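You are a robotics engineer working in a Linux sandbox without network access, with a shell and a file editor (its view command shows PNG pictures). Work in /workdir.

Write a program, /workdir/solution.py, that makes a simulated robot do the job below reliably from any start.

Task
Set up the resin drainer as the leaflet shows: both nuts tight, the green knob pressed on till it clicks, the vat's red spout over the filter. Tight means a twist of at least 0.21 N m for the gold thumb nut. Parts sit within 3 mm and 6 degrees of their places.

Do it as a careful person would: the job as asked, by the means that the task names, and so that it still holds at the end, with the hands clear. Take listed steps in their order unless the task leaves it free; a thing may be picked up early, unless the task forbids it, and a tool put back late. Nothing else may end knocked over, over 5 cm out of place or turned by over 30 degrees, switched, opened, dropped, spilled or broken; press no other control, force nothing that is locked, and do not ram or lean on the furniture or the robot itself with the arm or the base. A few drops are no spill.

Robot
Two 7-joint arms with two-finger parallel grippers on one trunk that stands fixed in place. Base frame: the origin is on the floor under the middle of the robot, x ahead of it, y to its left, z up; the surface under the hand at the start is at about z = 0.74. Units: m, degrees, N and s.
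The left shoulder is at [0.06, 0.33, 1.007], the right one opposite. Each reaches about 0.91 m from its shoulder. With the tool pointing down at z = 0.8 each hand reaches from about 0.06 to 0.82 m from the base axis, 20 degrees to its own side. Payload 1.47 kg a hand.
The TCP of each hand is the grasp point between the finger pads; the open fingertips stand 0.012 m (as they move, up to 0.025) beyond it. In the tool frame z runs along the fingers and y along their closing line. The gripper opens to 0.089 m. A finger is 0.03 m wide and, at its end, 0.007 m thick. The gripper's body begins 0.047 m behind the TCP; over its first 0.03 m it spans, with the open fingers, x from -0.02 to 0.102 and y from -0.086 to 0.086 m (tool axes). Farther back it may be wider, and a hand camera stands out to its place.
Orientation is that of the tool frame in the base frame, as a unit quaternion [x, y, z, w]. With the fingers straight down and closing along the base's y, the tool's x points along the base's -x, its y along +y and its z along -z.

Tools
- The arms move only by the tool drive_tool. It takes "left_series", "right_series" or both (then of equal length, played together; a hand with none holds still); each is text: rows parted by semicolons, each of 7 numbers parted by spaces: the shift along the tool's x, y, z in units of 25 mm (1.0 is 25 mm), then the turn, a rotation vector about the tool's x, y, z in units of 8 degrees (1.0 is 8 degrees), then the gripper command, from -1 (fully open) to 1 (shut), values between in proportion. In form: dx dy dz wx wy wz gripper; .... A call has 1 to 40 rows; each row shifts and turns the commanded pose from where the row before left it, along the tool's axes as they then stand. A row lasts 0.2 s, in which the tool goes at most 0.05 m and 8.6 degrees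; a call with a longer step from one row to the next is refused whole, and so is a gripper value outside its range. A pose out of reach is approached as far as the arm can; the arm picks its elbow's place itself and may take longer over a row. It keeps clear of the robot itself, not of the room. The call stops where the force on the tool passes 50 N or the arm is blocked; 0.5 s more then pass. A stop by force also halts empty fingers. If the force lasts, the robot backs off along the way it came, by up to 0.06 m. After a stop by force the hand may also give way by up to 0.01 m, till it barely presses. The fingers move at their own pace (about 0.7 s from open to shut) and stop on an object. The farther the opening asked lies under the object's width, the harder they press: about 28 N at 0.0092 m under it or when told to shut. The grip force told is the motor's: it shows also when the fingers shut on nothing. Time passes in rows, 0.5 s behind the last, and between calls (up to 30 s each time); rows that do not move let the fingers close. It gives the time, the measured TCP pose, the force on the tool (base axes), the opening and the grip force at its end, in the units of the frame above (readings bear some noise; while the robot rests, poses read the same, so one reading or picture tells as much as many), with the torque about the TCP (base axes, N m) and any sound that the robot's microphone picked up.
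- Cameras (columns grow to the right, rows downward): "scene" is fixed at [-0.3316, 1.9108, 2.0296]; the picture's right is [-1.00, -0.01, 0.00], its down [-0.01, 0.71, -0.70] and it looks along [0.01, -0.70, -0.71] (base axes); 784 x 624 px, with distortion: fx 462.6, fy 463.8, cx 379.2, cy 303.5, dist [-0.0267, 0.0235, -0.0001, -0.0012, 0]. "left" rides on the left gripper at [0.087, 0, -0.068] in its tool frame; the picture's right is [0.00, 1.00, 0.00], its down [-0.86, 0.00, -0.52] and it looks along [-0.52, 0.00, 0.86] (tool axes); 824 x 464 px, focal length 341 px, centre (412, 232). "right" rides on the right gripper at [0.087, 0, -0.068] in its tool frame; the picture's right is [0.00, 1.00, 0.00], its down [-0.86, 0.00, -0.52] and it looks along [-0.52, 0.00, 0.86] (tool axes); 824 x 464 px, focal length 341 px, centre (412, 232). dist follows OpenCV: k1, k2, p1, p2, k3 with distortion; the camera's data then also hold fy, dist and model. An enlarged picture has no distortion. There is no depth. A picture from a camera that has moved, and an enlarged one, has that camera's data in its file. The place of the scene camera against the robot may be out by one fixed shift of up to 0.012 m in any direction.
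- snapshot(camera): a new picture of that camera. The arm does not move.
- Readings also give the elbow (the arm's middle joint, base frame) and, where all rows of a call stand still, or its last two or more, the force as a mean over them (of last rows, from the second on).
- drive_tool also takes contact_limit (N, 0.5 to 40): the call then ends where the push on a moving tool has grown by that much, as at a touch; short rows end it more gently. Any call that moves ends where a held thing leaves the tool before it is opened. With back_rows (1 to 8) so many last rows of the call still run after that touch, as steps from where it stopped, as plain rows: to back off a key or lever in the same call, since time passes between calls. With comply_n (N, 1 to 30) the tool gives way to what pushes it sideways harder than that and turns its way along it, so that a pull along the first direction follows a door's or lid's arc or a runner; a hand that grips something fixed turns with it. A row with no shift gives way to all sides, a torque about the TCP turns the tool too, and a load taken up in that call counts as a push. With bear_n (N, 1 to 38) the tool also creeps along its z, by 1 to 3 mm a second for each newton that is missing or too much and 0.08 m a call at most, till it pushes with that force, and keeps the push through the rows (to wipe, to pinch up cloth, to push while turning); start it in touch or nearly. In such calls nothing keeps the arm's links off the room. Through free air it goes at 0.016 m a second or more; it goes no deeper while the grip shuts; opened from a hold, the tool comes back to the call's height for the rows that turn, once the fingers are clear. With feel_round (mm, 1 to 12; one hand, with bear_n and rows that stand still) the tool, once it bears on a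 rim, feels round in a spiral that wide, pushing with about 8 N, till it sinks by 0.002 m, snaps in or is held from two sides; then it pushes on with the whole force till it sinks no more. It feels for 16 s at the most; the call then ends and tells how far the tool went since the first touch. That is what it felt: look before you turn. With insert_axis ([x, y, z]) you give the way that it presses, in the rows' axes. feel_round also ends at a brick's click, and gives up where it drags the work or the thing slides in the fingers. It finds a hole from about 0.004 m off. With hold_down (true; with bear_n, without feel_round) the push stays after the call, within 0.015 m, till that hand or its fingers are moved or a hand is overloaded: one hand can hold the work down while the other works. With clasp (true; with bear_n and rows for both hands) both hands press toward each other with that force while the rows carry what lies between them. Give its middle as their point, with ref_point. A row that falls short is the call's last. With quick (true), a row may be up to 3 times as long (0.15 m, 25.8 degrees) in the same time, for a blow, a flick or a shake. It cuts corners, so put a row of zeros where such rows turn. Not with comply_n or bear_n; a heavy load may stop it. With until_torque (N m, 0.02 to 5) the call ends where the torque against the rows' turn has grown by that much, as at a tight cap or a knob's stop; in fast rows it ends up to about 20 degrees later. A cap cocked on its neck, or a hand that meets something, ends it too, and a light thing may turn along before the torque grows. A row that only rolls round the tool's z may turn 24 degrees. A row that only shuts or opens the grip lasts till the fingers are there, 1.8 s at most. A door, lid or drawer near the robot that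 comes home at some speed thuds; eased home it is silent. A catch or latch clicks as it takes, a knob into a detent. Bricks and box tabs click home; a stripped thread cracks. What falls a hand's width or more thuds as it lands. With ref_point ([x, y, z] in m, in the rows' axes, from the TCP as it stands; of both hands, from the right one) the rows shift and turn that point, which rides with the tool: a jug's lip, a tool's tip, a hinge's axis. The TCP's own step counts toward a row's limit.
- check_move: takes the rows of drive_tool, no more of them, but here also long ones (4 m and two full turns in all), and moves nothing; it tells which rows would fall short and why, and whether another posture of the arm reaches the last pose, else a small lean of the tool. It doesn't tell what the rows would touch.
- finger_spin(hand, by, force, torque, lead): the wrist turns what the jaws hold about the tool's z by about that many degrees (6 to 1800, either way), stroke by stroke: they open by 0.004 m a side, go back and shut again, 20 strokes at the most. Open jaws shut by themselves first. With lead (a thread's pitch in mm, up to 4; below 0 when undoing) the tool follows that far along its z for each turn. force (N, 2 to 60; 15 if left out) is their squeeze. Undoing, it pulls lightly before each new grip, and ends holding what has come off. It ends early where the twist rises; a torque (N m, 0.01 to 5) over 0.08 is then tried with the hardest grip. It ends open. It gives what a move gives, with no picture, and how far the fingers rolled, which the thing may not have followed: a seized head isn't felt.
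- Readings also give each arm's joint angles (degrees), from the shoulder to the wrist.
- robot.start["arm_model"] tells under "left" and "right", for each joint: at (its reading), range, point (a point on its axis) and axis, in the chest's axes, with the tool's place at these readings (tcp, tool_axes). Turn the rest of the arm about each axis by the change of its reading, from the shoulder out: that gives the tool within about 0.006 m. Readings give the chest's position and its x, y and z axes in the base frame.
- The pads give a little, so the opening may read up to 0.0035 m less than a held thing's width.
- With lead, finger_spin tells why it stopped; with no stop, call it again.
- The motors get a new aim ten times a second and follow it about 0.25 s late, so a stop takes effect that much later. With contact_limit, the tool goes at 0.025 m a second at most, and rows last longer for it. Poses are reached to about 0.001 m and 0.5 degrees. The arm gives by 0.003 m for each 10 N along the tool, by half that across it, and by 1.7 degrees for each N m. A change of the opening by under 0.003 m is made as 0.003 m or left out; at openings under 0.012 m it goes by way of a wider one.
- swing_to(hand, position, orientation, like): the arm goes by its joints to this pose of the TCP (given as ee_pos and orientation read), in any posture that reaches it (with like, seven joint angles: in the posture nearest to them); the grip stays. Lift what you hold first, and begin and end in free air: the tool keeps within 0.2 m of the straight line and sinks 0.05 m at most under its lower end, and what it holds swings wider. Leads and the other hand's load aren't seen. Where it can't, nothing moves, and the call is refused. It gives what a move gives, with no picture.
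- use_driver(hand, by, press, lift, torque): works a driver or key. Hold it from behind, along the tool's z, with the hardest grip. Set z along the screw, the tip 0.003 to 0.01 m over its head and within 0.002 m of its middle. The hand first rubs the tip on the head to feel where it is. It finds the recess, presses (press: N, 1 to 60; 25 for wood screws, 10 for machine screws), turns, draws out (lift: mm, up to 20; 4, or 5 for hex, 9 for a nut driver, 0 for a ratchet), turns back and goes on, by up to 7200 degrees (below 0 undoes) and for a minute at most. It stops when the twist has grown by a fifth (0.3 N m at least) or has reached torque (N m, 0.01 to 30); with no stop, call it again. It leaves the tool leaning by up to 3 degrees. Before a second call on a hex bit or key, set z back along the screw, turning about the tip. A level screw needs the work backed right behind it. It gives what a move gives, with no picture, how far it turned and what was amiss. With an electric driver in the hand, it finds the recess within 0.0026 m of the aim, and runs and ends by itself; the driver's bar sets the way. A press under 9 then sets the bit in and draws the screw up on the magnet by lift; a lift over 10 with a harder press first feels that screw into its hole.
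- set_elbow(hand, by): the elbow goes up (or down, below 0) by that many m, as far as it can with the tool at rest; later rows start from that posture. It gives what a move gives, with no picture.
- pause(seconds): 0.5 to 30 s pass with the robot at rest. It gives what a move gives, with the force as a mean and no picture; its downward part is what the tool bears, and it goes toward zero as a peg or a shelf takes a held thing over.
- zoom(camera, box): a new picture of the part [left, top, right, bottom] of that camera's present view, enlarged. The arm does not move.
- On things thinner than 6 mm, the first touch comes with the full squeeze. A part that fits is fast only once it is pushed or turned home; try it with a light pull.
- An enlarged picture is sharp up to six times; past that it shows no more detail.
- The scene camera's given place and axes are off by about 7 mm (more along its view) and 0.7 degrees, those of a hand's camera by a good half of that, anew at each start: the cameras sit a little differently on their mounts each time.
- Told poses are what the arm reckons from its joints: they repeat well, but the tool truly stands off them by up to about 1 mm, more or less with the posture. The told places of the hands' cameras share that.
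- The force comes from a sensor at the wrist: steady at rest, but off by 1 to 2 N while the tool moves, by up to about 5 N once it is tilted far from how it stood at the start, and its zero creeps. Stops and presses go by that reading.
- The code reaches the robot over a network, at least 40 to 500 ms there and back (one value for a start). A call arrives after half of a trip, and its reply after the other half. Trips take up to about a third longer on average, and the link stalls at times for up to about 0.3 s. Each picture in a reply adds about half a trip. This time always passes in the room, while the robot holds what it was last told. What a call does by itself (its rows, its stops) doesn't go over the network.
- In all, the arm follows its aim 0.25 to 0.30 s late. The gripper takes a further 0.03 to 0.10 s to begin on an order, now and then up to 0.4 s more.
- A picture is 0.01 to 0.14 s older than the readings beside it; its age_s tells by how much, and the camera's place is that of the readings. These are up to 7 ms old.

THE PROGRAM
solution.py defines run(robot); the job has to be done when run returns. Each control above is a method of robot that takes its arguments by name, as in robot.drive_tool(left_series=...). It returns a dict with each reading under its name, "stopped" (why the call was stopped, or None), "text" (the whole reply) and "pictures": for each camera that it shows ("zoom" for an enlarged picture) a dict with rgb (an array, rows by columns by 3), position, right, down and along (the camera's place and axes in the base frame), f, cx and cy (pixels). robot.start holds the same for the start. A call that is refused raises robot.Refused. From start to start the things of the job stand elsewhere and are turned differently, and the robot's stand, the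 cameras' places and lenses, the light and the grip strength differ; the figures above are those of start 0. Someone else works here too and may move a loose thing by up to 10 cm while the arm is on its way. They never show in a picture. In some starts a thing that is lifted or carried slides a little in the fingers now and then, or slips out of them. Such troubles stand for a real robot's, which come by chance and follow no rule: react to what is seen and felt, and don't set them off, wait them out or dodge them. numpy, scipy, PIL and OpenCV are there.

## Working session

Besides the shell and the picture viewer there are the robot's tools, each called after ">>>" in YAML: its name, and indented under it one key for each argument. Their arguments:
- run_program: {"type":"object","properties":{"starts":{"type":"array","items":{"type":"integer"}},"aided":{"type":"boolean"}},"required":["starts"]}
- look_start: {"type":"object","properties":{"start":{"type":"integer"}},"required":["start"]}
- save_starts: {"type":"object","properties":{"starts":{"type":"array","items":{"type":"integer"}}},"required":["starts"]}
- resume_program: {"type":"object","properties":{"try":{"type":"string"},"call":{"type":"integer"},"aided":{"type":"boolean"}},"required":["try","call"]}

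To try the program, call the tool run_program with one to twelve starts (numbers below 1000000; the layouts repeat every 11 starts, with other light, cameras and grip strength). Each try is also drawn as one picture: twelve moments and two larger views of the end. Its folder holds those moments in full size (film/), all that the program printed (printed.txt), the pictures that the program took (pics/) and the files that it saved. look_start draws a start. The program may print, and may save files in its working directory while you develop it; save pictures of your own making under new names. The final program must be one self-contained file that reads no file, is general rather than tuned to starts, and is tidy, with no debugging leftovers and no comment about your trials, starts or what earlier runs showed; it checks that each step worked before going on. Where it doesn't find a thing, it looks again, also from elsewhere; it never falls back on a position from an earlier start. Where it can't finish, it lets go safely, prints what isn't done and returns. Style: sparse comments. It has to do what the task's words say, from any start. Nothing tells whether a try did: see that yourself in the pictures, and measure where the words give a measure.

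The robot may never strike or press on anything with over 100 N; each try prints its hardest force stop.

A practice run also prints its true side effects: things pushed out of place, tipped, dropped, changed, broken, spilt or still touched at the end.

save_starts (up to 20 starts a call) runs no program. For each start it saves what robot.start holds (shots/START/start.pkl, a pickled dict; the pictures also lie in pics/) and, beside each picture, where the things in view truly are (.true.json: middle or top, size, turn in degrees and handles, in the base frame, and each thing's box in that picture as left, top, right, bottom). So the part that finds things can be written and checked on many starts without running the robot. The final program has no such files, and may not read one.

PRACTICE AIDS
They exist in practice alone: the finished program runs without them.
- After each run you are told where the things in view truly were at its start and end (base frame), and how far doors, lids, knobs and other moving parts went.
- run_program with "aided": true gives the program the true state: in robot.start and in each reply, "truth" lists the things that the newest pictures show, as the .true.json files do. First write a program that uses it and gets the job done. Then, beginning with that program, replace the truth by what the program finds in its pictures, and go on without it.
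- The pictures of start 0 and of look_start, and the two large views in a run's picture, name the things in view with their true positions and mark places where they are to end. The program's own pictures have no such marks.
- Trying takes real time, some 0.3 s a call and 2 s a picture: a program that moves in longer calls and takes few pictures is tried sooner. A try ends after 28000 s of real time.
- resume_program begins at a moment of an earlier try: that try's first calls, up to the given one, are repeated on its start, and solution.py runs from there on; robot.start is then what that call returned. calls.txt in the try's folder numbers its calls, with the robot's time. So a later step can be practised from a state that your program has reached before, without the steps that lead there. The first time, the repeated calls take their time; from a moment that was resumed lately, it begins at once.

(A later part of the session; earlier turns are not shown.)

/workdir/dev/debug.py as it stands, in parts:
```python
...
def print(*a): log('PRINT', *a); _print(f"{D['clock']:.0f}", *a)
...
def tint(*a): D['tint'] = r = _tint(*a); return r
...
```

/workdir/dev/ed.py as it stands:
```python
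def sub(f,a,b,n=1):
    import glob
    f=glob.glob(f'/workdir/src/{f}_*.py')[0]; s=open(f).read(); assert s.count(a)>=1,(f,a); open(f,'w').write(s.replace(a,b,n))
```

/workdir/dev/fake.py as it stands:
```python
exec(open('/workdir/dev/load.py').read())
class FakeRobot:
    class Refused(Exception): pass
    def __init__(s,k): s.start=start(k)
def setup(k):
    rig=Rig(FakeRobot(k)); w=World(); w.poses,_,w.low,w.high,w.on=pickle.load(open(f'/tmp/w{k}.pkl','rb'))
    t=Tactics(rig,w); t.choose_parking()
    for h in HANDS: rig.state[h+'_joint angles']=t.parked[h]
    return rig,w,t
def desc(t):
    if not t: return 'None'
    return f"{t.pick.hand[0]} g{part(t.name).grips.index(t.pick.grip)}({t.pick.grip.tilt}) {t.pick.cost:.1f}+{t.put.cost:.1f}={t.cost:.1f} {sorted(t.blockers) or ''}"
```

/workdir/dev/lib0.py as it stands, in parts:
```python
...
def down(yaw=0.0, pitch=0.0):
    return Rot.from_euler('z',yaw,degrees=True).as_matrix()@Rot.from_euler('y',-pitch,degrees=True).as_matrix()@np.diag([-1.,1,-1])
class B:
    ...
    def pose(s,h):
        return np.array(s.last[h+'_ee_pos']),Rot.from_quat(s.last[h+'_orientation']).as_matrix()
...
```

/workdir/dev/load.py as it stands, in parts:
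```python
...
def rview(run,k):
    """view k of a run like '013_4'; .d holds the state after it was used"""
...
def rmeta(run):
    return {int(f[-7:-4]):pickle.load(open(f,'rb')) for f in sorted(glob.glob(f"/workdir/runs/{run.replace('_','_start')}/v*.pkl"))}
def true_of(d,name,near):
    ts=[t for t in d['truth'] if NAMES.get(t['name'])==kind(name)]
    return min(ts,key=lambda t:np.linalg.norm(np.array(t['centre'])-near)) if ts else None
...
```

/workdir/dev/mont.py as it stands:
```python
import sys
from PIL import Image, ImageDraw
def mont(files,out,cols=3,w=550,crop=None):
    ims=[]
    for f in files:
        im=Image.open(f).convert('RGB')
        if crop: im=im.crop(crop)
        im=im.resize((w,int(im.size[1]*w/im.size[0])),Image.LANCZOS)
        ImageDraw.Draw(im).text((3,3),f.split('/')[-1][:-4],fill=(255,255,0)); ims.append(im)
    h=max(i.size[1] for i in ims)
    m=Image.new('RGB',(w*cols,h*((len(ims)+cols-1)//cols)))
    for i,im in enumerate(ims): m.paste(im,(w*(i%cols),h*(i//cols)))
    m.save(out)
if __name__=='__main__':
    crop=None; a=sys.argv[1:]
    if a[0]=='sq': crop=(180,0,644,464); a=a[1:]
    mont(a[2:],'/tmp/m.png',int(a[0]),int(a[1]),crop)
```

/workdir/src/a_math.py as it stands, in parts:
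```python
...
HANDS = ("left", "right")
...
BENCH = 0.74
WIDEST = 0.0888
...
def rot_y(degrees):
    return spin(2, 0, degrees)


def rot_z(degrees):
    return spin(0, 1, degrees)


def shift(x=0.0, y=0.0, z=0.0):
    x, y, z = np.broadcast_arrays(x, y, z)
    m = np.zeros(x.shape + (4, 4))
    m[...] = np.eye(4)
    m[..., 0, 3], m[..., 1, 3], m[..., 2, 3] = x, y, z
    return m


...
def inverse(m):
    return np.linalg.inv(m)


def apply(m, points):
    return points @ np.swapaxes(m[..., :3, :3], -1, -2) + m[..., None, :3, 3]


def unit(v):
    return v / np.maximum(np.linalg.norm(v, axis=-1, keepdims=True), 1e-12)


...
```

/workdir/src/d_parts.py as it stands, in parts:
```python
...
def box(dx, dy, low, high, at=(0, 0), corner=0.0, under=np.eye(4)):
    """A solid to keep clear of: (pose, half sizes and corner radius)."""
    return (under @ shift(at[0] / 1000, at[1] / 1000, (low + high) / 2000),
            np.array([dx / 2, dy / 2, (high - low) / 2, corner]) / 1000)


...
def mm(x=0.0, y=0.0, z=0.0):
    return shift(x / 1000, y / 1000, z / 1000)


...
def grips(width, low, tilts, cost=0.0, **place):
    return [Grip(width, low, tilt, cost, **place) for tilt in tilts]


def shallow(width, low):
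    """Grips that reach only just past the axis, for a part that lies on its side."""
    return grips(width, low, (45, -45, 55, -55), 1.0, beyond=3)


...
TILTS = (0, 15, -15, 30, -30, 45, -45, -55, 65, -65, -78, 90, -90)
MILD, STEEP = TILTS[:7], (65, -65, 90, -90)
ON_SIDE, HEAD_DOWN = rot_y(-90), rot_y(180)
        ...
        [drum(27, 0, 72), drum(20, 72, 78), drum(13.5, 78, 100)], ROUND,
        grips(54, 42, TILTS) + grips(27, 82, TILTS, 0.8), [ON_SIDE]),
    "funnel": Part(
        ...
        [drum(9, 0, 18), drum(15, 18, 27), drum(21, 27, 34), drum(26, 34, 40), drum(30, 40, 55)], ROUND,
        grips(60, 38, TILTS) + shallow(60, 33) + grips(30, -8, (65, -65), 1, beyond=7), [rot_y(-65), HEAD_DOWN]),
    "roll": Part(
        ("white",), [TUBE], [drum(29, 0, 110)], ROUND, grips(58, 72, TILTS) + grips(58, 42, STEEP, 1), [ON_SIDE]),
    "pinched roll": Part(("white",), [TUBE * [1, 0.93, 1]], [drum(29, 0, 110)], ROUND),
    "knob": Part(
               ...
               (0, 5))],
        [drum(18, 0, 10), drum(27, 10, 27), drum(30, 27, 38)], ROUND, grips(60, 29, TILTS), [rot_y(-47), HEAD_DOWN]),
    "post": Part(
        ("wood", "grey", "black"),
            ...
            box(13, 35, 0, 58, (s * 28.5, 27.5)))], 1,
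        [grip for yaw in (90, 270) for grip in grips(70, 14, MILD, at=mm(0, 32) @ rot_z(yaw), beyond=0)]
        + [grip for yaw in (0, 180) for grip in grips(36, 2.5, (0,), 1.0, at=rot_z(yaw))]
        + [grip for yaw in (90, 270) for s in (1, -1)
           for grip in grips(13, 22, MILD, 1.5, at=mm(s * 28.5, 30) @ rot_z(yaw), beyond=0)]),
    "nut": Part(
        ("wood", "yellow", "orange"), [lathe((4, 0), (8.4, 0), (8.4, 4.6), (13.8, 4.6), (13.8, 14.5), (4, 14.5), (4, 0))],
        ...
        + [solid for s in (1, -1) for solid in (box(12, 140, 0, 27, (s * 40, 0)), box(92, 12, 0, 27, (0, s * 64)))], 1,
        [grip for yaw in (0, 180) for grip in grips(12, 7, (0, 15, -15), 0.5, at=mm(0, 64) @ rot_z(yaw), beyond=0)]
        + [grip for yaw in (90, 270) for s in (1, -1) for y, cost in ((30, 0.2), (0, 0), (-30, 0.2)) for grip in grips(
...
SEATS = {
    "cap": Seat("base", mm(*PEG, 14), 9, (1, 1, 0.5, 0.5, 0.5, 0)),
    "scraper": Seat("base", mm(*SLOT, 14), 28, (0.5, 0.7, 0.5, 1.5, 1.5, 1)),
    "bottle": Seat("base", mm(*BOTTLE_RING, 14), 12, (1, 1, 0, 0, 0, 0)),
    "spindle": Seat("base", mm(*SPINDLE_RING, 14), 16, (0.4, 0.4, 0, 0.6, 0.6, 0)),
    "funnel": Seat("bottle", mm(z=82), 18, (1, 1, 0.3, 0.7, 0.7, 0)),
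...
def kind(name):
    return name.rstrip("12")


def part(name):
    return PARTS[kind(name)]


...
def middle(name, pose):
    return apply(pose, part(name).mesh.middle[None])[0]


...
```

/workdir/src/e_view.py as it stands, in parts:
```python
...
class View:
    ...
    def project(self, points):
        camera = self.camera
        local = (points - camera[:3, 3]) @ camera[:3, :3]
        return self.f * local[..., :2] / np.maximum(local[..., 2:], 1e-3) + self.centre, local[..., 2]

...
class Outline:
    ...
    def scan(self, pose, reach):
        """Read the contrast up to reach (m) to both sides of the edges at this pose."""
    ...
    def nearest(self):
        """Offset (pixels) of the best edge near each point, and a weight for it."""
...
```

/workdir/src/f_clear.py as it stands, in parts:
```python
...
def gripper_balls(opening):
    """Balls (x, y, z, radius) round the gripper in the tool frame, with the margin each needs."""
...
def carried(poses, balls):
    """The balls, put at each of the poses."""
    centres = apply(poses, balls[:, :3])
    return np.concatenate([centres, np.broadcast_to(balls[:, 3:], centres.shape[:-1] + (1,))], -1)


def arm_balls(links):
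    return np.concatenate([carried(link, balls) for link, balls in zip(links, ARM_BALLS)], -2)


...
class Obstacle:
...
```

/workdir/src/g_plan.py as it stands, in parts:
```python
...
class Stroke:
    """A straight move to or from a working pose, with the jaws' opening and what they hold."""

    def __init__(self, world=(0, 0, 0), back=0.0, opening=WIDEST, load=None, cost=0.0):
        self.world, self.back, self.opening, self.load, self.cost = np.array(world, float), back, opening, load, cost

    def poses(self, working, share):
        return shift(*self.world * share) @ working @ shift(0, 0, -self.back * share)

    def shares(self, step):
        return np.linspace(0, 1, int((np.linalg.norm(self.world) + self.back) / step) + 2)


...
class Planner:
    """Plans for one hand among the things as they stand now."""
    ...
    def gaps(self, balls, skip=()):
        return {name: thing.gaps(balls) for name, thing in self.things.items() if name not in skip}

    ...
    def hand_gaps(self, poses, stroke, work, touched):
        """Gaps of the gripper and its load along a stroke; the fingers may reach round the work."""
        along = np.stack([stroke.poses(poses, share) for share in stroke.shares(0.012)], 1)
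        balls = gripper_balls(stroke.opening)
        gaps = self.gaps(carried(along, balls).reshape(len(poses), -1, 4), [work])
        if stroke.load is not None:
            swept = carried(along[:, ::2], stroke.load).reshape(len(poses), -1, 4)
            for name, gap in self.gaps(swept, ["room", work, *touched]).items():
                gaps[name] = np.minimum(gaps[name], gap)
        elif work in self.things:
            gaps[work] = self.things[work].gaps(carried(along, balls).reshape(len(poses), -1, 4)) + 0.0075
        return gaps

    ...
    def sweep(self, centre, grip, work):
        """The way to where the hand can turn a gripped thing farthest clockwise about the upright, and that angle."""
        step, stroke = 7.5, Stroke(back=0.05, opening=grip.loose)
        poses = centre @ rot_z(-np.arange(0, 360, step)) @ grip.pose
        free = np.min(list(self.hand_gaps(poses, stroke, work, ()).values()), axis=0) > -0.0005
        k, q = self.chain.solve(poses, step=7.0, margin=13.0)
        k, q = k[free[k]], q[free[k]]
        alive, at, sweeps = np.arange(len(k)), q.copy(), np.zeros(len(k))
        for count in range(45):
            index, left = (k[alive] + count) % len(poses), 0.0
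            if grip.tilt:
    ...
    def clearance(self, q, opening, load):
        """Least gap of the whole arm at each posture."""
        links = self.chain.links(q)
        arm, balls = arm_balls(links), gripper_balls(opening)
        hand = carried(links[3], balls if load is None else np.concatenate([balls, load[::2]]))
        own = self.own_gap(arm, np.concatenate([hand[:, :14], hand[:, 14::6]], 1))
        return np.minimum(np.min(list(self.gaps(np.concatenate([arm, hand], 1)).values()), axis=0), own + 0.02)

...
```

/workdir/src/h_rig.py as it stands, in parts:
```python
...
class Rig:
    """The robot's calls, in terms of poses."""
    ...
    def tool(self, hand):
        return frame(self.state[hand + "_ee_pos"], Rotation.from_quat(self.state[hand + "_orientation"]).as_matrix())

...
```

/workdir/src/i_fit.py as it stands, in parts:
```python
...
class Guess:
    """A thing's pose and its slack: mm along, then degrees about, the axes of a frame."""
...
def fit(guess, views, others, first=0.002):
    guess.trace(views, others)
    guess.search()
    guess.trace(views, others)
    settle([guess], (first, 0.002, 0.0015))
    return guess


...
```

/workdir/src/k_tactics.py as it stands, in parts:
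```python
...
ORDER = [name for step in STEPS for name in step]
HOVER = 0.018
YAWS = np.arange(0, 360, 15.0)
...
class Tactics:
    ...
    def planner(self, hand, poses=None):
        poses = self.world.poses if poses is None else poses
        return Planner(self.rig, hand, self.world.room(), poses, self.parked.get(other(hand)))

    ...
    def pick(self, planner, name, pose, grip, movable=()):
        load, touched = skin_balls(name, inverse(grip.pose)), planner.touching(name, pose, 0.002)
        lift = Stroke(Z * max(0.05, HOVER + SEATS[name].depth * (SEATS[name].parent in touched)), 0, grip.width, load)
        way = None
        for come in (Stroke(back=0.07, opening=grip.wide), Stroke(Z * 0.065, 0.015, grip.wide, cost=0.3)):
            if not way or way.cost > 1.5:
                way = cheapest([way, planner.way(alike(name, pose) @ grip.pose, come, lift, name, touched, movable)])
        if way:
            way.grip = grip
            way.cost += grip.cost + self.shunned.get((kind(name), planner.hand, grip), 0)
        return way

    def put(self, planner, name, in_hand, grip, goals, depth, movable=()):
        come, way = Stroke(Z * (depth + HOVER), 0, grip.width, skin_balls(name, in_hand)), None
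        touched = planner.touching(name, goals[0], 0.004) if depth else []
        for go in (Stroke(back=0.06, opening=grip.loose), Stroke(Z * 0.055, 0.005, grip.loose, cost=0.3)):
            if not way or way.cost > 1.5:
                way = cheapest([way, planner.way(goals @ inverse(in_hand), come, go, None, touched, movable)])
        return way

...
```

View /tmp/m.png

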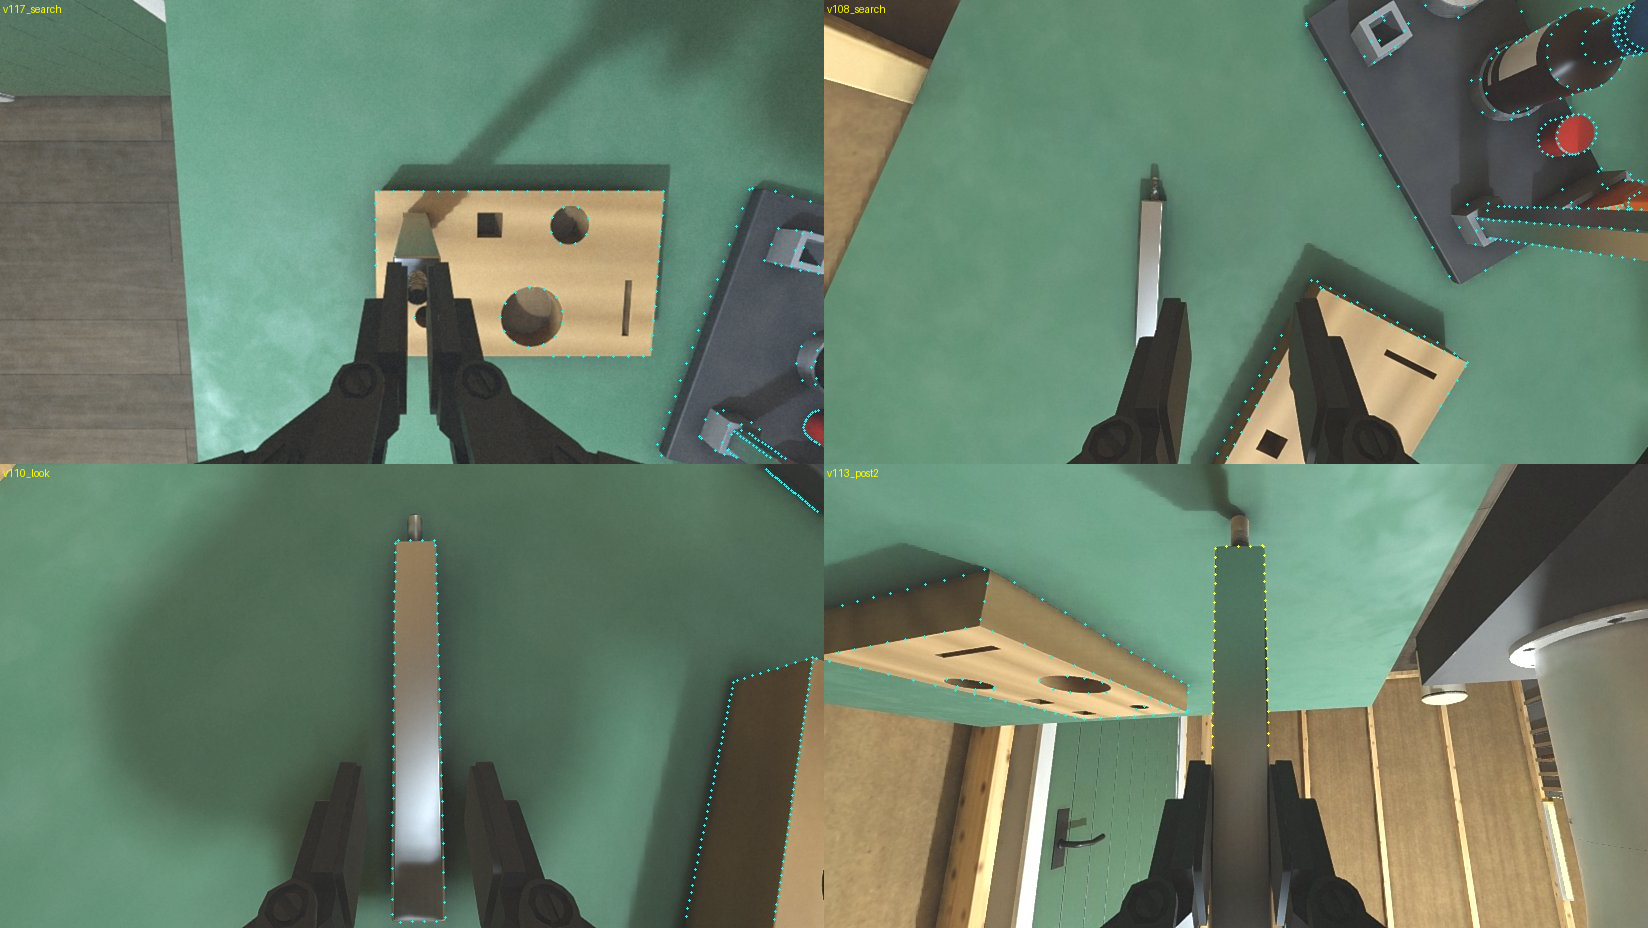

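```bash
cd /workdir; ls runs/024_start11 | grep -v -E "^v[0-9]" ; ls runs/024_start11/film | head -20; cat dev/truth.py; tail -5 runs/024_start11/printed.txt; python3 - <<'E'
exec(open('dev/fake.py').read())
rig=Rig(FakeRobot(0)); c=rig.chain['left']; print(c.upper,c.fore,c.hand,c.low,c.high,c.shoulder)
rng=np.random.default_rng(0)
for q3 in (20,24,26.7,29,33,40):
    q=np.zeros((361,7)); q[:,3]=q3; q[:,5]=np.linspace(c.low[5],c.high[5],361); q[:,1]=60
    T=c.tool(q); d=np.linalg.norm(T[:,:3,3]-c.shoulder,axis=1); k=d.argmax(); print(q3,d.max(),q[k,5], np.degrees(np.arccos(unit(T[k,:3,3]-c.shoulder)@T[k,:3,2])))
E
```

```text
calls.txt
film
film.png
log.txt
pics
printed.txt
solution.py
00_0s.png
01_57s.png
02_81s.png
03_120s.png
04_168s.png
05_236s.png
06_294s.png
07_405s.png
08_561s.png
09_733s.png
10_814s.png
11_907s.png
import json,pickle
NAMES={'drainer base':'base','square post':'post','small brown bottle':'bottle','blue funnel':'funnel','pink filter':'filter','yellow cradle':'cradle','small black vat':'vat','orange scraper':'scraper','red bottle top':'cap','wooden spindle':'spindle','short paper roll':'roll','gold thumb nut':'nut','green knob':'knob','wooden parts block':'block','leaflet':'leaflet'}
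def tpose(t):
    k=NAMES[t['name']]; c=t['centre']
    if k=='funnel' and t['tilt']>30: return shift(c[0],c[1],0.74)@rot_z(FUNYAW.get(t['yaw'],0))@PARTS[k].rests[1]
    T=shift(c[0],c[1],t['foot_top_z'][0])@rot_z(t['yaw'])
    if k=='cradle': T=T@mm(0,14.6)
    if k=='vat': T=T@mm(0,6.5)
    return T
FUNYAW={162.0:65,34.0:25}
def truth(s):
    out={}
    for ss in (s%11,s%11+11):
        for c in ['scene','left','right']:
            try: L=json.load(open(f'/workdir/shots/{ss}/pics/000_{c}.true.json'))['things']
            except FileNotFoundError: continue
            for t in L: out[(t['name'],tuple(t['centre']))]=t
    res={}
    for t in out.values():
        k=NAMES[t['name']]
        if k in('post','nut'): k+='2' if k+'1' in res else '1'
        res[k]=tpose(t)
    return res
907 The drainer is set up.
[0.052 0.    0.293] [-0.078 -0.     0.342] [-0.076  0.     0.247] [-175. -116. -175.   -3. -175.  -95. -175.] [175. 118. 175. 181. 175. 178. 175.] [0.06  0.33  1.007]
20 0.9067671711773544 5.858333333333334 17.223162368083766
24 0.9069467232379514 3.5833333333333286 16.908378466508537
26.7 0.9066245806515929 2.825000000000003 17.251863373363477
29 0.906068233768253 1.308333333333323 16.92164955951516
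33 0.9044843774012957 -0.2083333333333428 17.14860294053803
40 0.899828917373133 -3.2416666666666742 17.272316109846205
```

```bash
cd /workdir; python3 dev/mont.py 2 824 runs/024_start16/v044*.jpg runs/024_start16/v166*.jpg; grep -h -E "GONE|faint" runs/024_start*/log.txt | sed 's/  */ /g' | awk '{print $2,$4,$6,$7,$8}' | sort | tr '\n' ';'; python3 - <<'E'
exec(open('dev/load.py').read())
for run,k in (('024_16',44),('024_16',106),('024_16',166),('024_21',38)):
    v=rview(run,k); p=v.d['poses'].get('cap')
    if p is None:
        for j in range(k-1,0,-1):
            w=rmeta(run).get(j)
            if w and 'cap' in w['poses']: p=w['poses']['cap']; break
    uv=v.project(apply(p,np.array([[0,0,0.018]])))[0][0].astype(int); print(uv, v.rgb[uv[1],uv[0]], np.exp(v.lens.green), (np.array(divmod(v.hue[uv[1],uv[0]],200))-100.)/50)
E
```

```text
GONE bottle 0.00 1.00 19;GONE cap 0.00 0.00 55;GONE cap 0.01 0.01 48;GONE cap 0.06 0.00 52;GONE cap 0.08 0.00 31;GONE cap 0.08 0.00 52;GONE knob 0.09 0.11 39;faint cap 0.12 0.00 15;faint cap 0.14 0.00 48;faint cap 0.19 0.00 33;faint cap 0.19 0.00 44;faint cap 0.30 0.00 54;faint cap 0.38 0.00 51;faint cradle 0.20 0.42 36;faint filter 0.34 0.00 15;faint filter 0.38 0.00 23;faint scraper 0.30 0.00 16;faint scraper 0.37 0.00 16;faint scraper 0.40 0.00 17;[129 151] [235 170 164] [102.629 137.615 110.146] [0.62 0.18]
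[236 321] [252 166 157] [ 92.657 112.877  86.767] [0.6 0.2]
[264 297] [242 144 134] [ 92.657 112.877  86.767] [0.7 0.2]
[546 230] [169  99  98] [61.85  79.729 64.065] [0.76 0.2 ]
```

View /tmp/m.png

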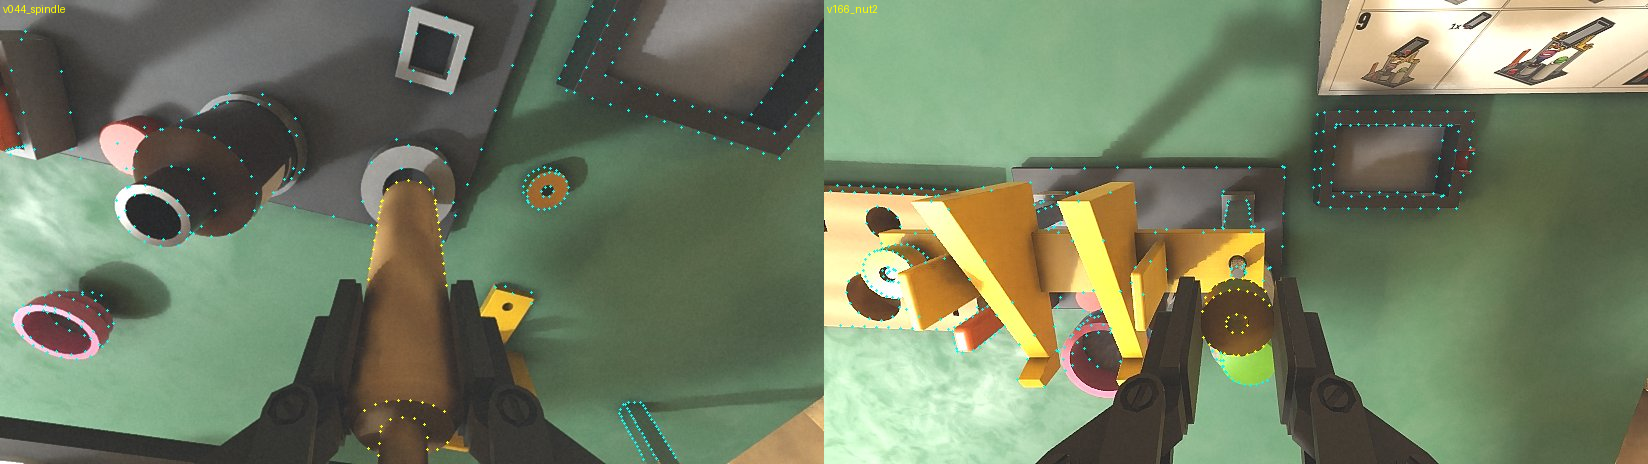

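```bash
cd /workdir; cp -r src bak/src_1020; cat dev/t_held.py; cat dev/t_plan.py; cat src/c_shape.py; ls /tmp/w*.pkl
```

```text
exec(open('/workdir/dev/load.py').read())
import copy, collections
np.set_printoptions(precision=1)
rng=np.random.default_rng(1)
def moved(v,tool):
    w=copy.copy(v); c=tool@inverse(v.tool); w.told=c@v.told; w.tool=tool; w.screens=[(m,c@p) for m,p in v.screens]; w.arm=v.arm[:0]; return w
R=collections.defaultdict(lambda: dict(n=0,false=[],err=[],rec=[]))
only=[a for a in sys.argv[1:] if a[0].isalpha()]
for run in [a for a in sys.argv[1:] if a[0].isdigit()]:
    ref=None
    for k,d in rmeta(run).items():
        if not d['held']: ref=None; continue
        n,p,g=d['held']
        if only and kind(n) not in only: continue
        if ref is None or ref[0]!=n:
            grip=part(n).grips[g]; al=alike(n,p); p0=al[np.argmax([np.trace((a@grip.pose)[:3,:3]) for a in al])]
            t=true_of(d,n,d['tool'][:3,3]); c0=t and apply(inverse(d['tool']),np.array([t['centre']]))[0]
            ref=(n,p0,c0); cnt=0; full=None
            if t is None or np.linalg.norm(middle(n,p0)-c0)>0.003: ref=(n,None,None)
        if ref[1] is None: continue
        t=true_of(d,n,d['tool'][:3,3])
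        if t and np.linalg.norm(apply(inverse(d['tool']),np.array([t['centre']]))[0]-ref[2])>0.002: continue
        cnt+=1
        if cnt>5: continue
        v=rview(run,k)
        if not v.zoomed: full=v; views=[v]
        elif full is None: continue
        else: views=[moved(full,v.tool),v]
        if n=='roll': PARTS['pinched roll']=Part(("white",), [TUBE * [1, v.opening/0.0575, 1]], [drum(29, 0, 110)], ROUND)
        w=Worker.__new__(Worker); w.world=World(); w.world.poses=d['poses'] if not v.zoomed else {}
        def go(start):
            w.held=h=Hold(n,v.hand,grip,start,v.opening,None,None); w.fit_held(views)
            e=(v.tool@h.pose-v.tool@ref[1])[:3,3]*1000
            return e,h.gripped is not start
        r=R[kind(n)]; r['n']+=1
        e,s=go(ref[1]); r['err'].append(np.linalg.norm(e))
        if s: r['false'].append((run,k,e.round(1).tolist()))
        for i in range(3):
            pads=shift(0,0,0.012); down=inverse(v.tool)[:3,2]*[1,0,1]
            sl=shift(*down*rng.uniform(0.002,0.008))@pads@shift(rng.normal(0,.001),0,0)@rot_y(rng.normal(0,5)*(i>0))@inverse(pads)
            e,s=go(sl@ref[1]); e0=(v.tool@sl@ref[1]-v.tool@ref[1])[:3,3]*1000; r['rec'].append(np.linalg.norm(e))
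            if '-v' in sys.argv and np.linalg.norm(e)>2.5: print(run,k,n,grip.tilt,'was',e0,'left',e,s)
for n,r in R.items():
    print(f"{n:8s} n {r['n']:3d} err {np.percentile(r['err'],[50,90,100])} slid-left {np.percentile(r['rec'],[50,75,90,100])} >2.5: {np.mean(np.array(r['rec'])>2.5):.2f} false {r['false']}")
exec(open('/workdir/dev/fake.py').read())
for k in map(int,sys.argv[1:]):
    rig,w,t=setup(k); print('==',k,[t.parked[h].round().tolist() for h in HANDS])
    out=[]
    for n in ORDER:
        t0=time.time(); a=t.to_seat(n); s=f'{n}: {desc(a)} [{time.time()-t0:.0f}s]'
        if not a or a.cost>5:
            t0=time.time(); b=t.to_spot(n); s+=f' | spot {desc(b)} {b and b.goal[:2,3].round(2)} [{time.time()-t0:.0f}s]'
        if not a or a.cost>3: out.append(s)
    print('\n'.join('   '+o for o in out),flush=True)
# ---------------------------------------------------------------- shapes (built in mm, kept in m)

def loop(outline, z):
    outline = np.asarray(outline, float)
    return np.column_stack([outline, np.full(len(outline), z)])


def oblong(dx, dy):
    return np.array([[1, 1], [-1, 1], [-1, -1], [1, -1]]) * [dx / 2, dy / 2]


def lathe(*profile, at=(0, 0), sides=36):
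    """Surface through (radius, z) points, listed outward and upward from the underside."""
    a = np.arange(sides) * 2 * np.pi / sides
    return np.array([loop(r * np.column_stack([np.cos(a), np.sin(a)]) + at, z) for r, z in profile])


def stack(*profile, at=(0, 0)):
    """The same through (dx, dy, z) rectangles."""
    return np.array([loop(oblong(dx, dy) + at, z) for dx, dy, z in profile])


def bar(*profile):
    """The same through (dx, dy, corner radius, z) rounded rectangles."""
    a = np.radians(np.arange(4)[:, None] * 90 + np.linspace(0, 90, 4))
    arcs = np.stack([np.cos(a), np.sin(a)], -1)
    return np.array([loop((oblong(dx - 2 * r, dy - 2 * r)[:, None] + r * arcs).reshape(-1, 2), z)
                     for dx, dy, r, z in profile])


def prism(outline, low, high):
    middle = np.zeros_like(outline, float) + np.mean(outline, axis=0)
    return np.array([loop(middle, low), loop(outline, low), loop(outline, high), loop(middle, high)])


def brick(dx, dy, low, high, at=(0, 0)):
    return prism(oblong(dx, dy) + at, low, high)


def slab(outline_yz, x, thickness):
    return np.roll(prism(np.array(outline_yz, float), x - thickness / 2, x + thickness / 2), 1, axis=2)


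class Mesh:
    """Triangles to hide things with, and the edges that may show in a picture."""

    def __init__(self, *pieces):
        triangles, edges, sides = [], [], []
        for a in pieces:
            a = a / 1000.0
            b = np.roll(a, -1, axis=1)
            normal = unit(np.cross(b[1:] - a[:-1], a[1:] - b[:-1]))
            triangles += [np.stack([a[:-1], b[:-1], b[1:]], 2), np.stack([a[:-1], b[1:], a[1:]], 2)]
            edges += [np.stack([a[1:-1], b[1:-1]], 2), np.stack([a[:-1], a[1:]], 2)]
            sides += [np.stack([normal[:-1], normal[1:]], 2), np.stack([np.roll(normal, 1, axis=1), normal], 2)]
        triangles, self.edges, self.sides = (np.concatenate([v.reshape(-1, *v.shape[2:]) for v in group])
                                             for group in (triangles, edges, sides))
        normals = np.cross(triangles[:, 1] - triangles[:, 0], triangles[:, 2] - triangles[:, 0])
        areas = np.linalg.norm(normals, axis=1)
        self.triangles, self.normals, self.areas = triangles[areas > 1e-9], unit(normals[areas > 1e-9]), areas[areas > 1e-9]
        self.sharp = (self.sides[:, 0] * self.sides[:, 1]).sum(1) < 0.75
        self.points = np.unique(self.triangles.reshape(-1, 3).round(5), axis=0)
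        self.middle = (self.points.min(0) + self.points.max(0)) / 2
        self.radius = np.linalg.norm(self.points - self.middle, axis=1).max()

    def facing(self, eye):
        """Triangles that face the eye and edges that show to it."""
        front = ((eye - self.edges[:, :1]) * self.sides).sum(2) > 0
        shown = (front[:, 0] != front[:, 1]) | (self.sharp & front[:, 0])
        return self.triangles[((eye - self.triangles[:, 0]) * self.normals).sum(1) > 0], np.flatnonzero(shown)

    def scatter(self, count):
        """Points spread evenly over the surface, and their normals."""
        k = np.arange(count) + 0.5
        i = np.searchsorted(np.cumsum(self.areas) / self.areas.sum(), k / count)
        u, v = np.sqrt(k * 0.7548777 % 1)[:, None], (k * 0.5698403 % 1)[:, None]
        t = self.triangles[i]
        return t[:, 0] * (1 - u) + t[:, 1] * u * (1 - v) + t[:, 2] * u * v, self.normals[i]


class Wire(Mesh):
    """Bare lines, for an outline that is always seen from the same place."""

    def __init__(self, *lines):
        super().__init__(*[np.array([line, line], float) + [[[0, 0, 0]], [[0.1, 0, 0]]] for line in lines])
        self.edges = np.concatenate([np.stack([line[:-1], line[1:]], 1) for line in lines]) / 1000

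    def facing(self, eye):
        return self.triangles[:0], np.arange(len(self.edges))


def fingertip(opening):
    """How far the fingertips stand beyond the TCP."""
    return 0.055 * np.sqrt(1 - ((opening - 0.018) / 0.11) ** 2) - 0.030


def finger_mesh(opening, grow=0.0):
    w, tip, pieces = opening * 500, fingertip(opening) * 1000, []
    for s in (1, -1):
        pieces += [brick(30 + 2 * grow, 7 + 2 * grow, tip - 42, tip + grow, (0, s * (w + 3.5))),
                   brick(30 + 2 * grow, 14 + 2 * grow, tip - 42, tip - 10 + grow, (0, s * (w + 7))),
                   brick(30 + 2 * grow, 28 + 2 * grow, tip - 64, tip - 42 + grow, (0, s * (w + 11)))]
    return Mesh(*pieces)


/tmp/w0.pkl
/tmp/w1.pkl
/tmp/w10.pkl
/tmp/w2.pkl
/tmp/w3.pkl
/tmp/w4.pkl
/tmp/w5.pkl
/tmp/w6.pkl
/tmp/w7.pkl
/tmp/w8.pkl
/tmp/w9.pkl
```

```bash
cd /workdir; python3 - <<'E'
exec(open('dev/ed.py').read())
sub('g','''    """A straight move to or from a working pose, with the jaws' opening and what they hold."""

    def __init__(self, world=(0, 0, 0), back=0.0, opening=WIDEST, load=None, cost=0.0):
        self.world, self.back, self.opening, self.load, self.cost = np.array(world, float), back, opening, load, cost
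''','''    """A straight move to or from a working pose, with the jaws' opening and what they hold or lie round."""

    def __init__(self, world=(0, 0, 0), back=0.0, opening=WIDEST, load=None, around=None, cost=0.0):
        self.world, self.back, self.opening = np.array(world, float), back, opening
        self.load, self.around, self.cost = load, around, cost
''')
sub('g','''        elif work in self.things:
            gaps[work] = self.things[work].gaps(carried(along, balls).reshape(len(poses), -1, 4)) + 0.0075
''','''        elif stroke.around:
            slim = balls * [1, 1, 1, 0.5] + [0, 0, 0, 0.0035]
            local = carried(stroke.around.pose @ inverse(poses)[:, None] @ along, slim)
            gaps[work] = Obstacle(part(work).solids).gaps(local.reshape(len(poses), -1, 4))
''')
sub('g','''Stroke(back=0.05, opening=grip.loose)''','''Stroke(back=0.05, opening=grip.loose, around=grip)''')
sub('g','''        """Least gap of the whole arm at each posture."""
        links = self.chain.links(q)
        arm, balls = arm_balls(links), gripper_balls(opening)
        hand = carried(links[3], balls if load is None else np.concatenate([balls, load[::2]]))
''','''        """Least gap of the whole arm at each posture, with room for the load to slide down."""
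        links = self.chain.links(q)
        arm, hand = arm_balls(links), carried(links[3], gripper_balls(opening))
        if load is not None:
            hand = np.concatenate([hand, carried(links[3], load[::2]), carried(mm(z=-25) @ links[3], load[1::2])], 1)
''')
sub('k','HOVER = 0.018','HOVER, HOLE = 0.04, 0.028')
sub('k','''        lift = Stroke(Z * max(0.05, HOVER + SEATS[name].depth * (SEATS[name].parent in touched)), 0, grip.width, load)
        way = None
        for come in (Stroke(back=0.07, opening=grip.wide), Stroke(Z * 0.065, 0.015, grip.wide, cost=0.3)):
''','''        sunk = SEATS[name].depth if SEATS[name].parent in touched else HOLE if "block" in touched else 0.01
        lift, way = Stroke(Z * (sunk + HOVER), 0, grip.width, load), None
        for come in (Stroke(back=0.07, opening=grip.wide, around=grip),
                     Stroke(Z * 0.065, 0.015, grip.wide, around=grip, cost=0.3)):
''')
sub('k','''        for go in (Stroke(back=0.06, opening=grip.loose), Stroke(Z * 0.055, 0.005, grip.loose, cost=0.3)):
''','''        for go in (Stroke(back=0.06, opening=grip.loose, around=grip),
                   Stroke(Z * 0.055, 0.005, grip.loose, around=grip, cost=0.3)):
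''')
sub('k','planner.way(goals @ inverse(in_hand), come, go, None, touched, movable)','planner.way(goals @ inverse(in_hand), come, go, name, touched, movable)')
E
cat > /tmp/g.py <<'E'
exec(open('/workdir/dev/fake.py').read())
rig=Rig(FakeRobot(0)); pl=Planner(rig,'left',[box(1,1,0,1,(5000,0))],{})
for n in ['scraper','cap','spindle','bottle','funnel','roll','knob','filter','post','cradle','nut','vat']:
    out=[]
    for i,g in enumerate(part(n).grips):
        r=[pl.hand_gaps(g.pose[None],s,n,())[n][0]*1000 for s in (Stroke(opening=g.loose,around=g),Stroke(back=0.07,opening=g.wide,around=g),Stroke(Z*0.065,0.015,g.wide,around=g),Stroke(back=0.06,opening=g.loose,around=g),Stroke(Z*0.055,0.005,g.loose,around=g))]
        if min(r)<0: out.append(f"g{i}({g.tilt}) "+'/'.join(f'{x:.0f}' if x<0 else '+' for x in r))
    print(n,len(part(n).grips),'; '.join(out))
E
python3 /tmp/g.py
```

```text
scraper 26 
cap 17 
spindle 21 
bottle 26 
funnel 19 g17(65) +/+/-9/-1/-12; g18(-65) +/+/-9/-1/-12
roll 17 
knob 17 
filter 13 
post 19 
cradle 44 g1(15) -7/-6/-6/-7/-7; g3(30) -7/-10/-10/-7/-7; g5(45) -7/-10/-10/-7/-7; g9(-15) -7/-6/-6/-7/-7; g11(-30) -7/-10/-10/-7/-7; g13(-45) -7/-10/-10/-7/-7; g16(0) -0/-1/-1/-0/-0; g17(15) -7/-7/-7/-7/-7; g19(30) -7/-10/-10/-7/-7; g21(45) -7/-10/-10/-7/-7; g23(0) -0/-1/-1/-0/-0; g24(15) -7/-7/-7/-7/-7; g26(30) -7/-10/-10/-7/-7; g28(45) -7/-10/-10/-7/-7; g30(0) -0/-1/-1/-0/-0; g32(-15) -7/-7/-7/-7/-7; g34(-30) -7/-10/-10/-7/-7; g36(-45) -7/-10/-10/-7/-7; g37(0) -0/-1/-1/-0/-0; g39(-15) -7/-7/-7/-7/-7; g41(-30) -7/-10/-10/-7/-7; g43(-45) -7/-10/-10/-7/-7
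nut 17 
vat 90 g10(-45) -4/-4/-4/-4/-4; g12(-55) -6/-7/-6/-6/-6; g23(45) -4/-4/-4/-4/-4; g25(55) -6/-7/-6/-6/-6; g31(-45) -4/-4/-4/-4/-4; g33(-55) -6/-7/-6/-6/-6; g44(45) -4/-4/-4/-4/-4; g46(55) -6/-7/-6/-6/-6; g51(45) -4/-4/-4/-4/-4; g53(55) -6/-7/-6/-6/-6; g66(-45) -4/-4/-4/-4/-4; g68(-55) -6/-7/-6/-6/-6; g72(45) -4/-4/-4/-4/-4; g74(55) -6/-7/-6/-6/-6; g87(-45) -4/-4/-4/-4/-4; g89(-55) -6/-7/-6/-6/-6
```

```bash
cd /workdir; python3 - <<'E'
exec(open('dev/ed.py').read())
sub('d','''        [grip for yaw in (90, 270) for grip in grips(70, 14, MILD, at=mm(0, 32) @ rot_z(yaw), beyond=0)]
        + [grip for yaw in (0, 180) for grip in grips(36, 2.5, (0,), 1.0, at=rot_z(yaw))]
        + [grip for yaw in (90, 270) for s in (1, -1)
           for grip in grips(13, 22, MILD, 1.5, at=mm(s * 28.5, 30) @ rot_z(yaw), beyond=0)]),
''','''        [grip for s in (1, -1) for width, low, x, y, cost in (
            (70, 14, 0, 32, 0), (70, 4, 0, -32, 1), (13, 22, 28.5, 32, 1.5), (13, 22, -28.5, 32, 1.5))
         for grip in grips(width, low, -s * np.sign(y) * np.array([0, 15, 30, 45, 55]), cost,
                           at=mm(x, y) @ rot_z(90 * s), beyond=0)]
        + [grip for yaw in (0, 180) for grip in grips(36, 2.5, (0,), 1.0, at=rot_z(yaw))]),
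''')
sub('d','grips(30, -8, (65, -65), 1, beyond=7)','grips(30, -10, (65, -65), 1, beyond=7)')
sub('d','''    """Grips that reach only just past the axis, for a part that lies on its side."""
    return grips(width, low, (45, -45, 55, -55), 1.0, beyond=3)''','''    """Grips that reach only just past the axis, for a part that lies on its side or stands far off."""
    return grips(width, low, (45, -45, 55, -55, 65, -65), 1.0, beyond=3)''')
sub('d','grips(54, 42, TILTS) + grips(27, 82, TILTS, 0.8)','grips(54, 42, TILTS) + grips(27, 82, TILTS, 0.8) + shallow(27, 81)')
sub('d','grips(58, 72, TILTS) + grips(58, 42, STEEP, 1), [ON_SIDE]),','\n        grips(58, 72, TILTS) + grips(58, 42, STEEP, 1) + shallow(58, 72), [ON_SIDE]),')
sub('d','ROUND, \n        grips(58','ROUND,\n        grips(58')
sub('d','grips(60, 29, TILTS), [rot_y(-47)','\n        grips(60, 29, TILTS) + shallow(60, 24), [rot_y(-47)')
sub('d','ROUND, \n        grips(60, 29','ROUND,\n        grips(60, 29')
E
python3 /tmp/g.py | cut -c1-300
cat > /tmp/r.py <<'E'
exec(open('/workdir/dev/fake.py').read())
rig,w,t=setup(3); sh=rig.chain['left'].shoulder; w.high[0]=1.2
init={}
for k in range(11):
    P=pickle.load(open(f'/tmp/w{k}.pkl','rb'))[0]
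    for n,p in P.items(): init.setdefault(kind(n),[]).append(min(np.linalg.norm((middle(n,p)-rig.chain[h].shoulder)[:2]) for h in HANDS))
for n in ['scraper','cap','spindle','bottle','funnel','roll','knob','filter','post1','cradle','nut1','vat']:
    res=[]
    for yaw in ([0] if part(n).round else [0,45,90,180,270]):
        for d in np.arange(0.96,0.7,-0.01):
            p=shift(sh[0]+d,sh[1],BENCH)@rot_z(yaw)@shift(*-part(n).mesh.middle[:2]); pl=t.planner('left',{n:p})
            if any(t.pick(pl,n,p,g) for g in part(n).grips): break
        res.append(round(d,2))
    print(n,np.array(res),np.sort(init[kind(n)])[::-1][:6].round(2))
E
OMP_NUM_THREADS=1 python3 /tmp/r.py
```

```text
scraper 26 
cap 19 
spindle 23 
bottle 32 
funnel 21 g19(65) +/+/-9/-0/-12; g20(-65) +/+/-9/-0/-12
roll 23 
knob 19 
filter 19 
post 19 
cradle 42 g5(0) -2/-1/-1/-2/-2; g25(0) -2/-1/-1/-2/-2
nut 19 
vat 90 g10(-45) -4/-4/-4/-4/-4; g12(-55) -6/-7/-6/-6/-6; g23(45) -4/-4/-4/-4/-4; g25(55) -6/-7/-6/-6/-6; g31(-45) -4/-4/-4/-4/-4; g33(-55) -6/-7/-6/-6/-6; g44(45) -4/-4/-4/-4/-4; g46(55) -6/-7/-6/-6/-6; g51(45) -4/-4/-4/-4/-4; g53(55) -6/-7/-6/-6/-6; g66(-45) -4/-4/-4/-4/-4; g68(-55) -6/-7/-6/-6/-6;
scraper [0.91 0.86 0.89 0.91 0.89] [0.63 0.62 0.6  0.57 0.55 0.55]
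cap [0.89] [0.87 0.86 0.86 0.85 0.73 0.71]
spindle [0.9] [0.87 0.81 0.81 0.78 0.74 0.67]
bottle [0.91] [0.87 0.86 0.82 0.79 0.71 0.69]
funnel [0.89] [0.81 0.78 0.78 0.76 0.7  0.67]
roll [0.9] [0.87 0.86 0.84 0.81 0.77 0.7 ]
knob [0.89] [0.83 0.81 0.81 0.79 0.79 0.75]
filter [0.89] [0.85 0.63 0.59 0.5  0.45 0.42]
post1 [0.91 0.86 0.91 0.91 0.91] [0.66 0.65 0.65 0.64 0.64 0.63]
cradle [0.74 0.89 0.94 0.74 0.9 ] [0.55 0.49 0.47 0.44 0.43 0.42]
nut1 [0.89] [0.71 0.7  0.69 0.68 0.67 0.65]
vat [0.78 0.88 0.9  0.78 0.88] [0.86 0.77 0.69 0.65 0.64 0.64]
```

```bash
cd /workdir; python3 - <<'E'
exec(open('dev/ed.py').read())
sub('d','(70, 4, 0, -32, 1)','(70, 4, 0, -35, 1)')
sub('d','grips(30, -10, (65, -65), 1, beyond=7)','grips(30, -10, (65, -65), 1, beyond=5)')
sub('d','''[grip for yaw in (0, 180) for grip in grips(12, 7, (0, 15, -15), 0.5, at=mm(0, 64) @ rot_z(yaw), beyond=0)]''',
'''[grip for yaw in (0, 180) for grip in grips(12, 7, MILD, 0.5, at=mm(0, 64) @ rot_z(yaw), beyond=12)]''')
E
python3 /tmp/g.py | cut -c1-200; (OMP_NUM_THREADS=1 python3 dev/t_plan.py 0 1 2 3 4 5 > /tmp/p0.txt 2>&1 &) ; OMP_NUM_THREADS=1 python3 dev/t_plan.py 6 7 8 9 10 > /tmp/p1.txt 2>&1; sleep 20; cat /tmp/p0.txt /tmp/p1.txt | sed 's/\[\[.*//' | cut -c1-150
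```

```text
scraper 26 
cap 19 
spindle 23 
bottle 32 
funnel 21 g19(65) +/+/-9/+/-12; g20(-65) +/+/-9/+/-12
roll 23 
knob 19 
filter 19 
post 19 
cradle 42 
nut 19 
vat 98 g18(-45) -4/-4/-4/-4/-4; g20(-55) -6/-7/-6/-6/-6; g31(45) -4/-4/-4/-4/-4; g33(55) -6/-7/-6/-6/-6; g39(-45) -4/-4/-4/-4/-4; g41(-55) -6/-7/-6/-6/-6; g52(45) -4/-4/-4/-4/-4; g54(55) -6/-7/-6/-6/-
== 0 
   cap: l g6(-45) 13.9+0.8=14.7 ['funnel', 'post1'] [1s] | spot l g6(-45) 13.9+0.6=15.4 ['funnel', 'post1'] [ 0.35 -0.18] [1s]
   knob: r g4(-30) 1.8+1.2=3.0  [1s]
== 1 
   funnel: l g14(-45) 4.1+0.8=4.9  [1s]
   filter: l g6(-45) 8.0+0.9=8.9 ['post1'] [1s] | spot l g7(-55) 13.6+0.6=15.6 ['post1', 'spindle'] [0.39 0.2 ] [1s]
   vat: None [0s] | spot r g88(-45) 2.9+0.6=5.1  [0.35 0.19] [7s]
== 2 
   roll: l g6(-45) 2.7+0.7=3.4  [1s]
   knob: l g6(-45) 7.7+1.2=8.9 ['post2'] [1s] | spot l g4(-30) 8.0+0.5=10.0 ['post2'] [ 0.41 -0.2 ] [2s]
== 3 
   funnel: l g4(-30) 3.4+0.5=3.9  [1s]
   vat: None [2s] | spot r g72(-25) 1.9+0.5=4.1  [0.33 0.44] [6s]
== 4 
   bottle: l g6(-45) 3.0+0.6=3.6  [1s]
== 6 
   bottle: l g27(-45) 3.5+0.5=3.9  [1s]
   roll: l g6(-45) 3.0+0.7=3.7  [1s]
   nut1: r g6(-45) 2.3+0.7=3.0  [1s]
   vat: l g9(-15) 3.9+0.7=4.6  [2s]
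== 7 
   spindle: l g6(-45) 2.6+0.4=3.0  [0s]
   knob: l g6(-45) 2.5+1.1=3.6  [1s]
== 8 
   cap: l g6(-45) 3.4+0.5=3.9  [0s]
   roll: l g7(-55) 8.9+0.7=9.5 ['post2'] [1s] | spot l g18(-45) 9.9+0.6=11.3 ['post2'] [0.43 0.36] [1s]
== 9 

== 10 
   cap: l g14(-45) 4.9+0.6=5.5  [1s] | spot l g14(-45) 4.9+0.5=6.3  [0.43 0.32] [1s]
```

```bash
cd /workdir; cat /tmp/p0.txt | tail -3 | cut -c1-150; cat > dev/t_sl.py <<'E'
# collect candidate fits for held parts
exec(open('/workdir/dev/load.py').read())
rng=np.random.default_rng(1); out=[]
def stats(g,views,others):
    hits=[]
    for o in g.outlines:
        o.scan(g.pose,0.002); off,w=o.nearest(); near=1.0+0.0006*o.scale
        c=o.contrast.max(1)
        hits.append(np.column_stack([off/near,w,off,o.contrast[np.arange(len(off)),np.clip(np.round(off).astype(int)+o.pixels,0,2*o.pixels)]]))
    return dict(pose=g.pose,h=np.concatenate(hits) if hits else np.zeros((0,4)),tint=tint(g.name,g.pose,views,others))
for run in sys.argv[2:]:
    ref=None
    for k,d in rmeta(run).items():
        if not d['held']: ref=None; continue
        if d['f']>360: continue
        n,p,g=d['held']; t=true_of(d,n,d['tool'][:3,3])
        if t is None: continue
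        c=apply(inverse(d['tool']),np.array([t['centre']]))[0]
        if ref is None or ref[0]!=n: ref=(n,d['gripped']); cnt=0
        true=ref[1]; e=c-middle(n,true); real=np.linalg.norm(e)>0.008
        if real: true=shift(e[0],0,e[2])@true
        elif np.linalg.norm(e)>0.0025: continue
        cnt+=1
        if cnt==1 or (cnt>3 and not real) or cnt>8 or (run=='024_18' and k>111): continue
        v=rview(run,k); views=[v]; others=[(part(a).mesh,b) for a,b in d['poses'].items() if a!=n]
        shape='pinched roll' if n=='roll' else n; tool=v.tool; pads=tool@shift(0,0,0.012)
        down=unit(-inverse(tool)[:3,2]*[1,0,1]); about=pads@rot_y(np.degrees(np.arctan2(down[0],down[2])))
        at=lambda s: tool@shift(*down*s/1000)@true
        r=dict(run=run,k=k,name=n,real=real,tilt=part(n).grips[g].tilt,true=tool@true,still={},slid={}); t0=time.process_time()
        for s in (0,-6,-10,-16,-22,-30): r['still'][s]=stats(fit(Guess(shape,at(s),(0.7,0.3,0.25,0.4,1.0,0.4),pads),views,others),views,others)
        j=rng.uniform(0,7)
        for s in np.arange(-28,45,7)+j: r['slid'][s]=stats(fit(Guess(shape,at(s),(0.7,0.3,1.7,0.4,1.0,0.4),about),views,others),views,others)
        r['t']=time.process_time()-t0; out.append(r)
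pickle.dump(out,open(sys.argv[1],'wb')); print(len(out),np.mean([r['t'] for r in out]))
E
(OMP_NUM_THREADS=1 python3 dev/t_sl.py /tmp/sl0.pkl 024_{11,12,13,14,15,16} &); OMP_NUM_THREADS=1 python3 dev/t_sl.py /tmp/sl1.pkl 024_{17,18,19,20,21}; sleep 15; ls -la /tmp/sl?.pkl
```

```text
== 5 [[15.0, -48.0, -15.0, 121.0, -12.0, 106.0, -59.0], [15.0, -48.0, -16.0, 121.0, -12.0, 106.0, -74.0]]
   cap: l g14(-45) 9.2+1.2=10.4 ['post1'] [1s] | spot l g14(-45) 9.2+0.8=11.6 ['post1'] [0.35 0.32] [1s]
   vat: None [2s] | spot r g84(0) 1.0+0.6=3.7  [ 0.42 -0.36] [3s]
119 0.16060733464705892
121 0.1683467806859504
-rw-r--r-- 1 agent agent 15006768 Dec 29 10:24 /tmp/sl0.pkl
-rw-r--r-- 1 agent agent 17014475 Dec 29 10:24 /tmp/sl1.pkl
```

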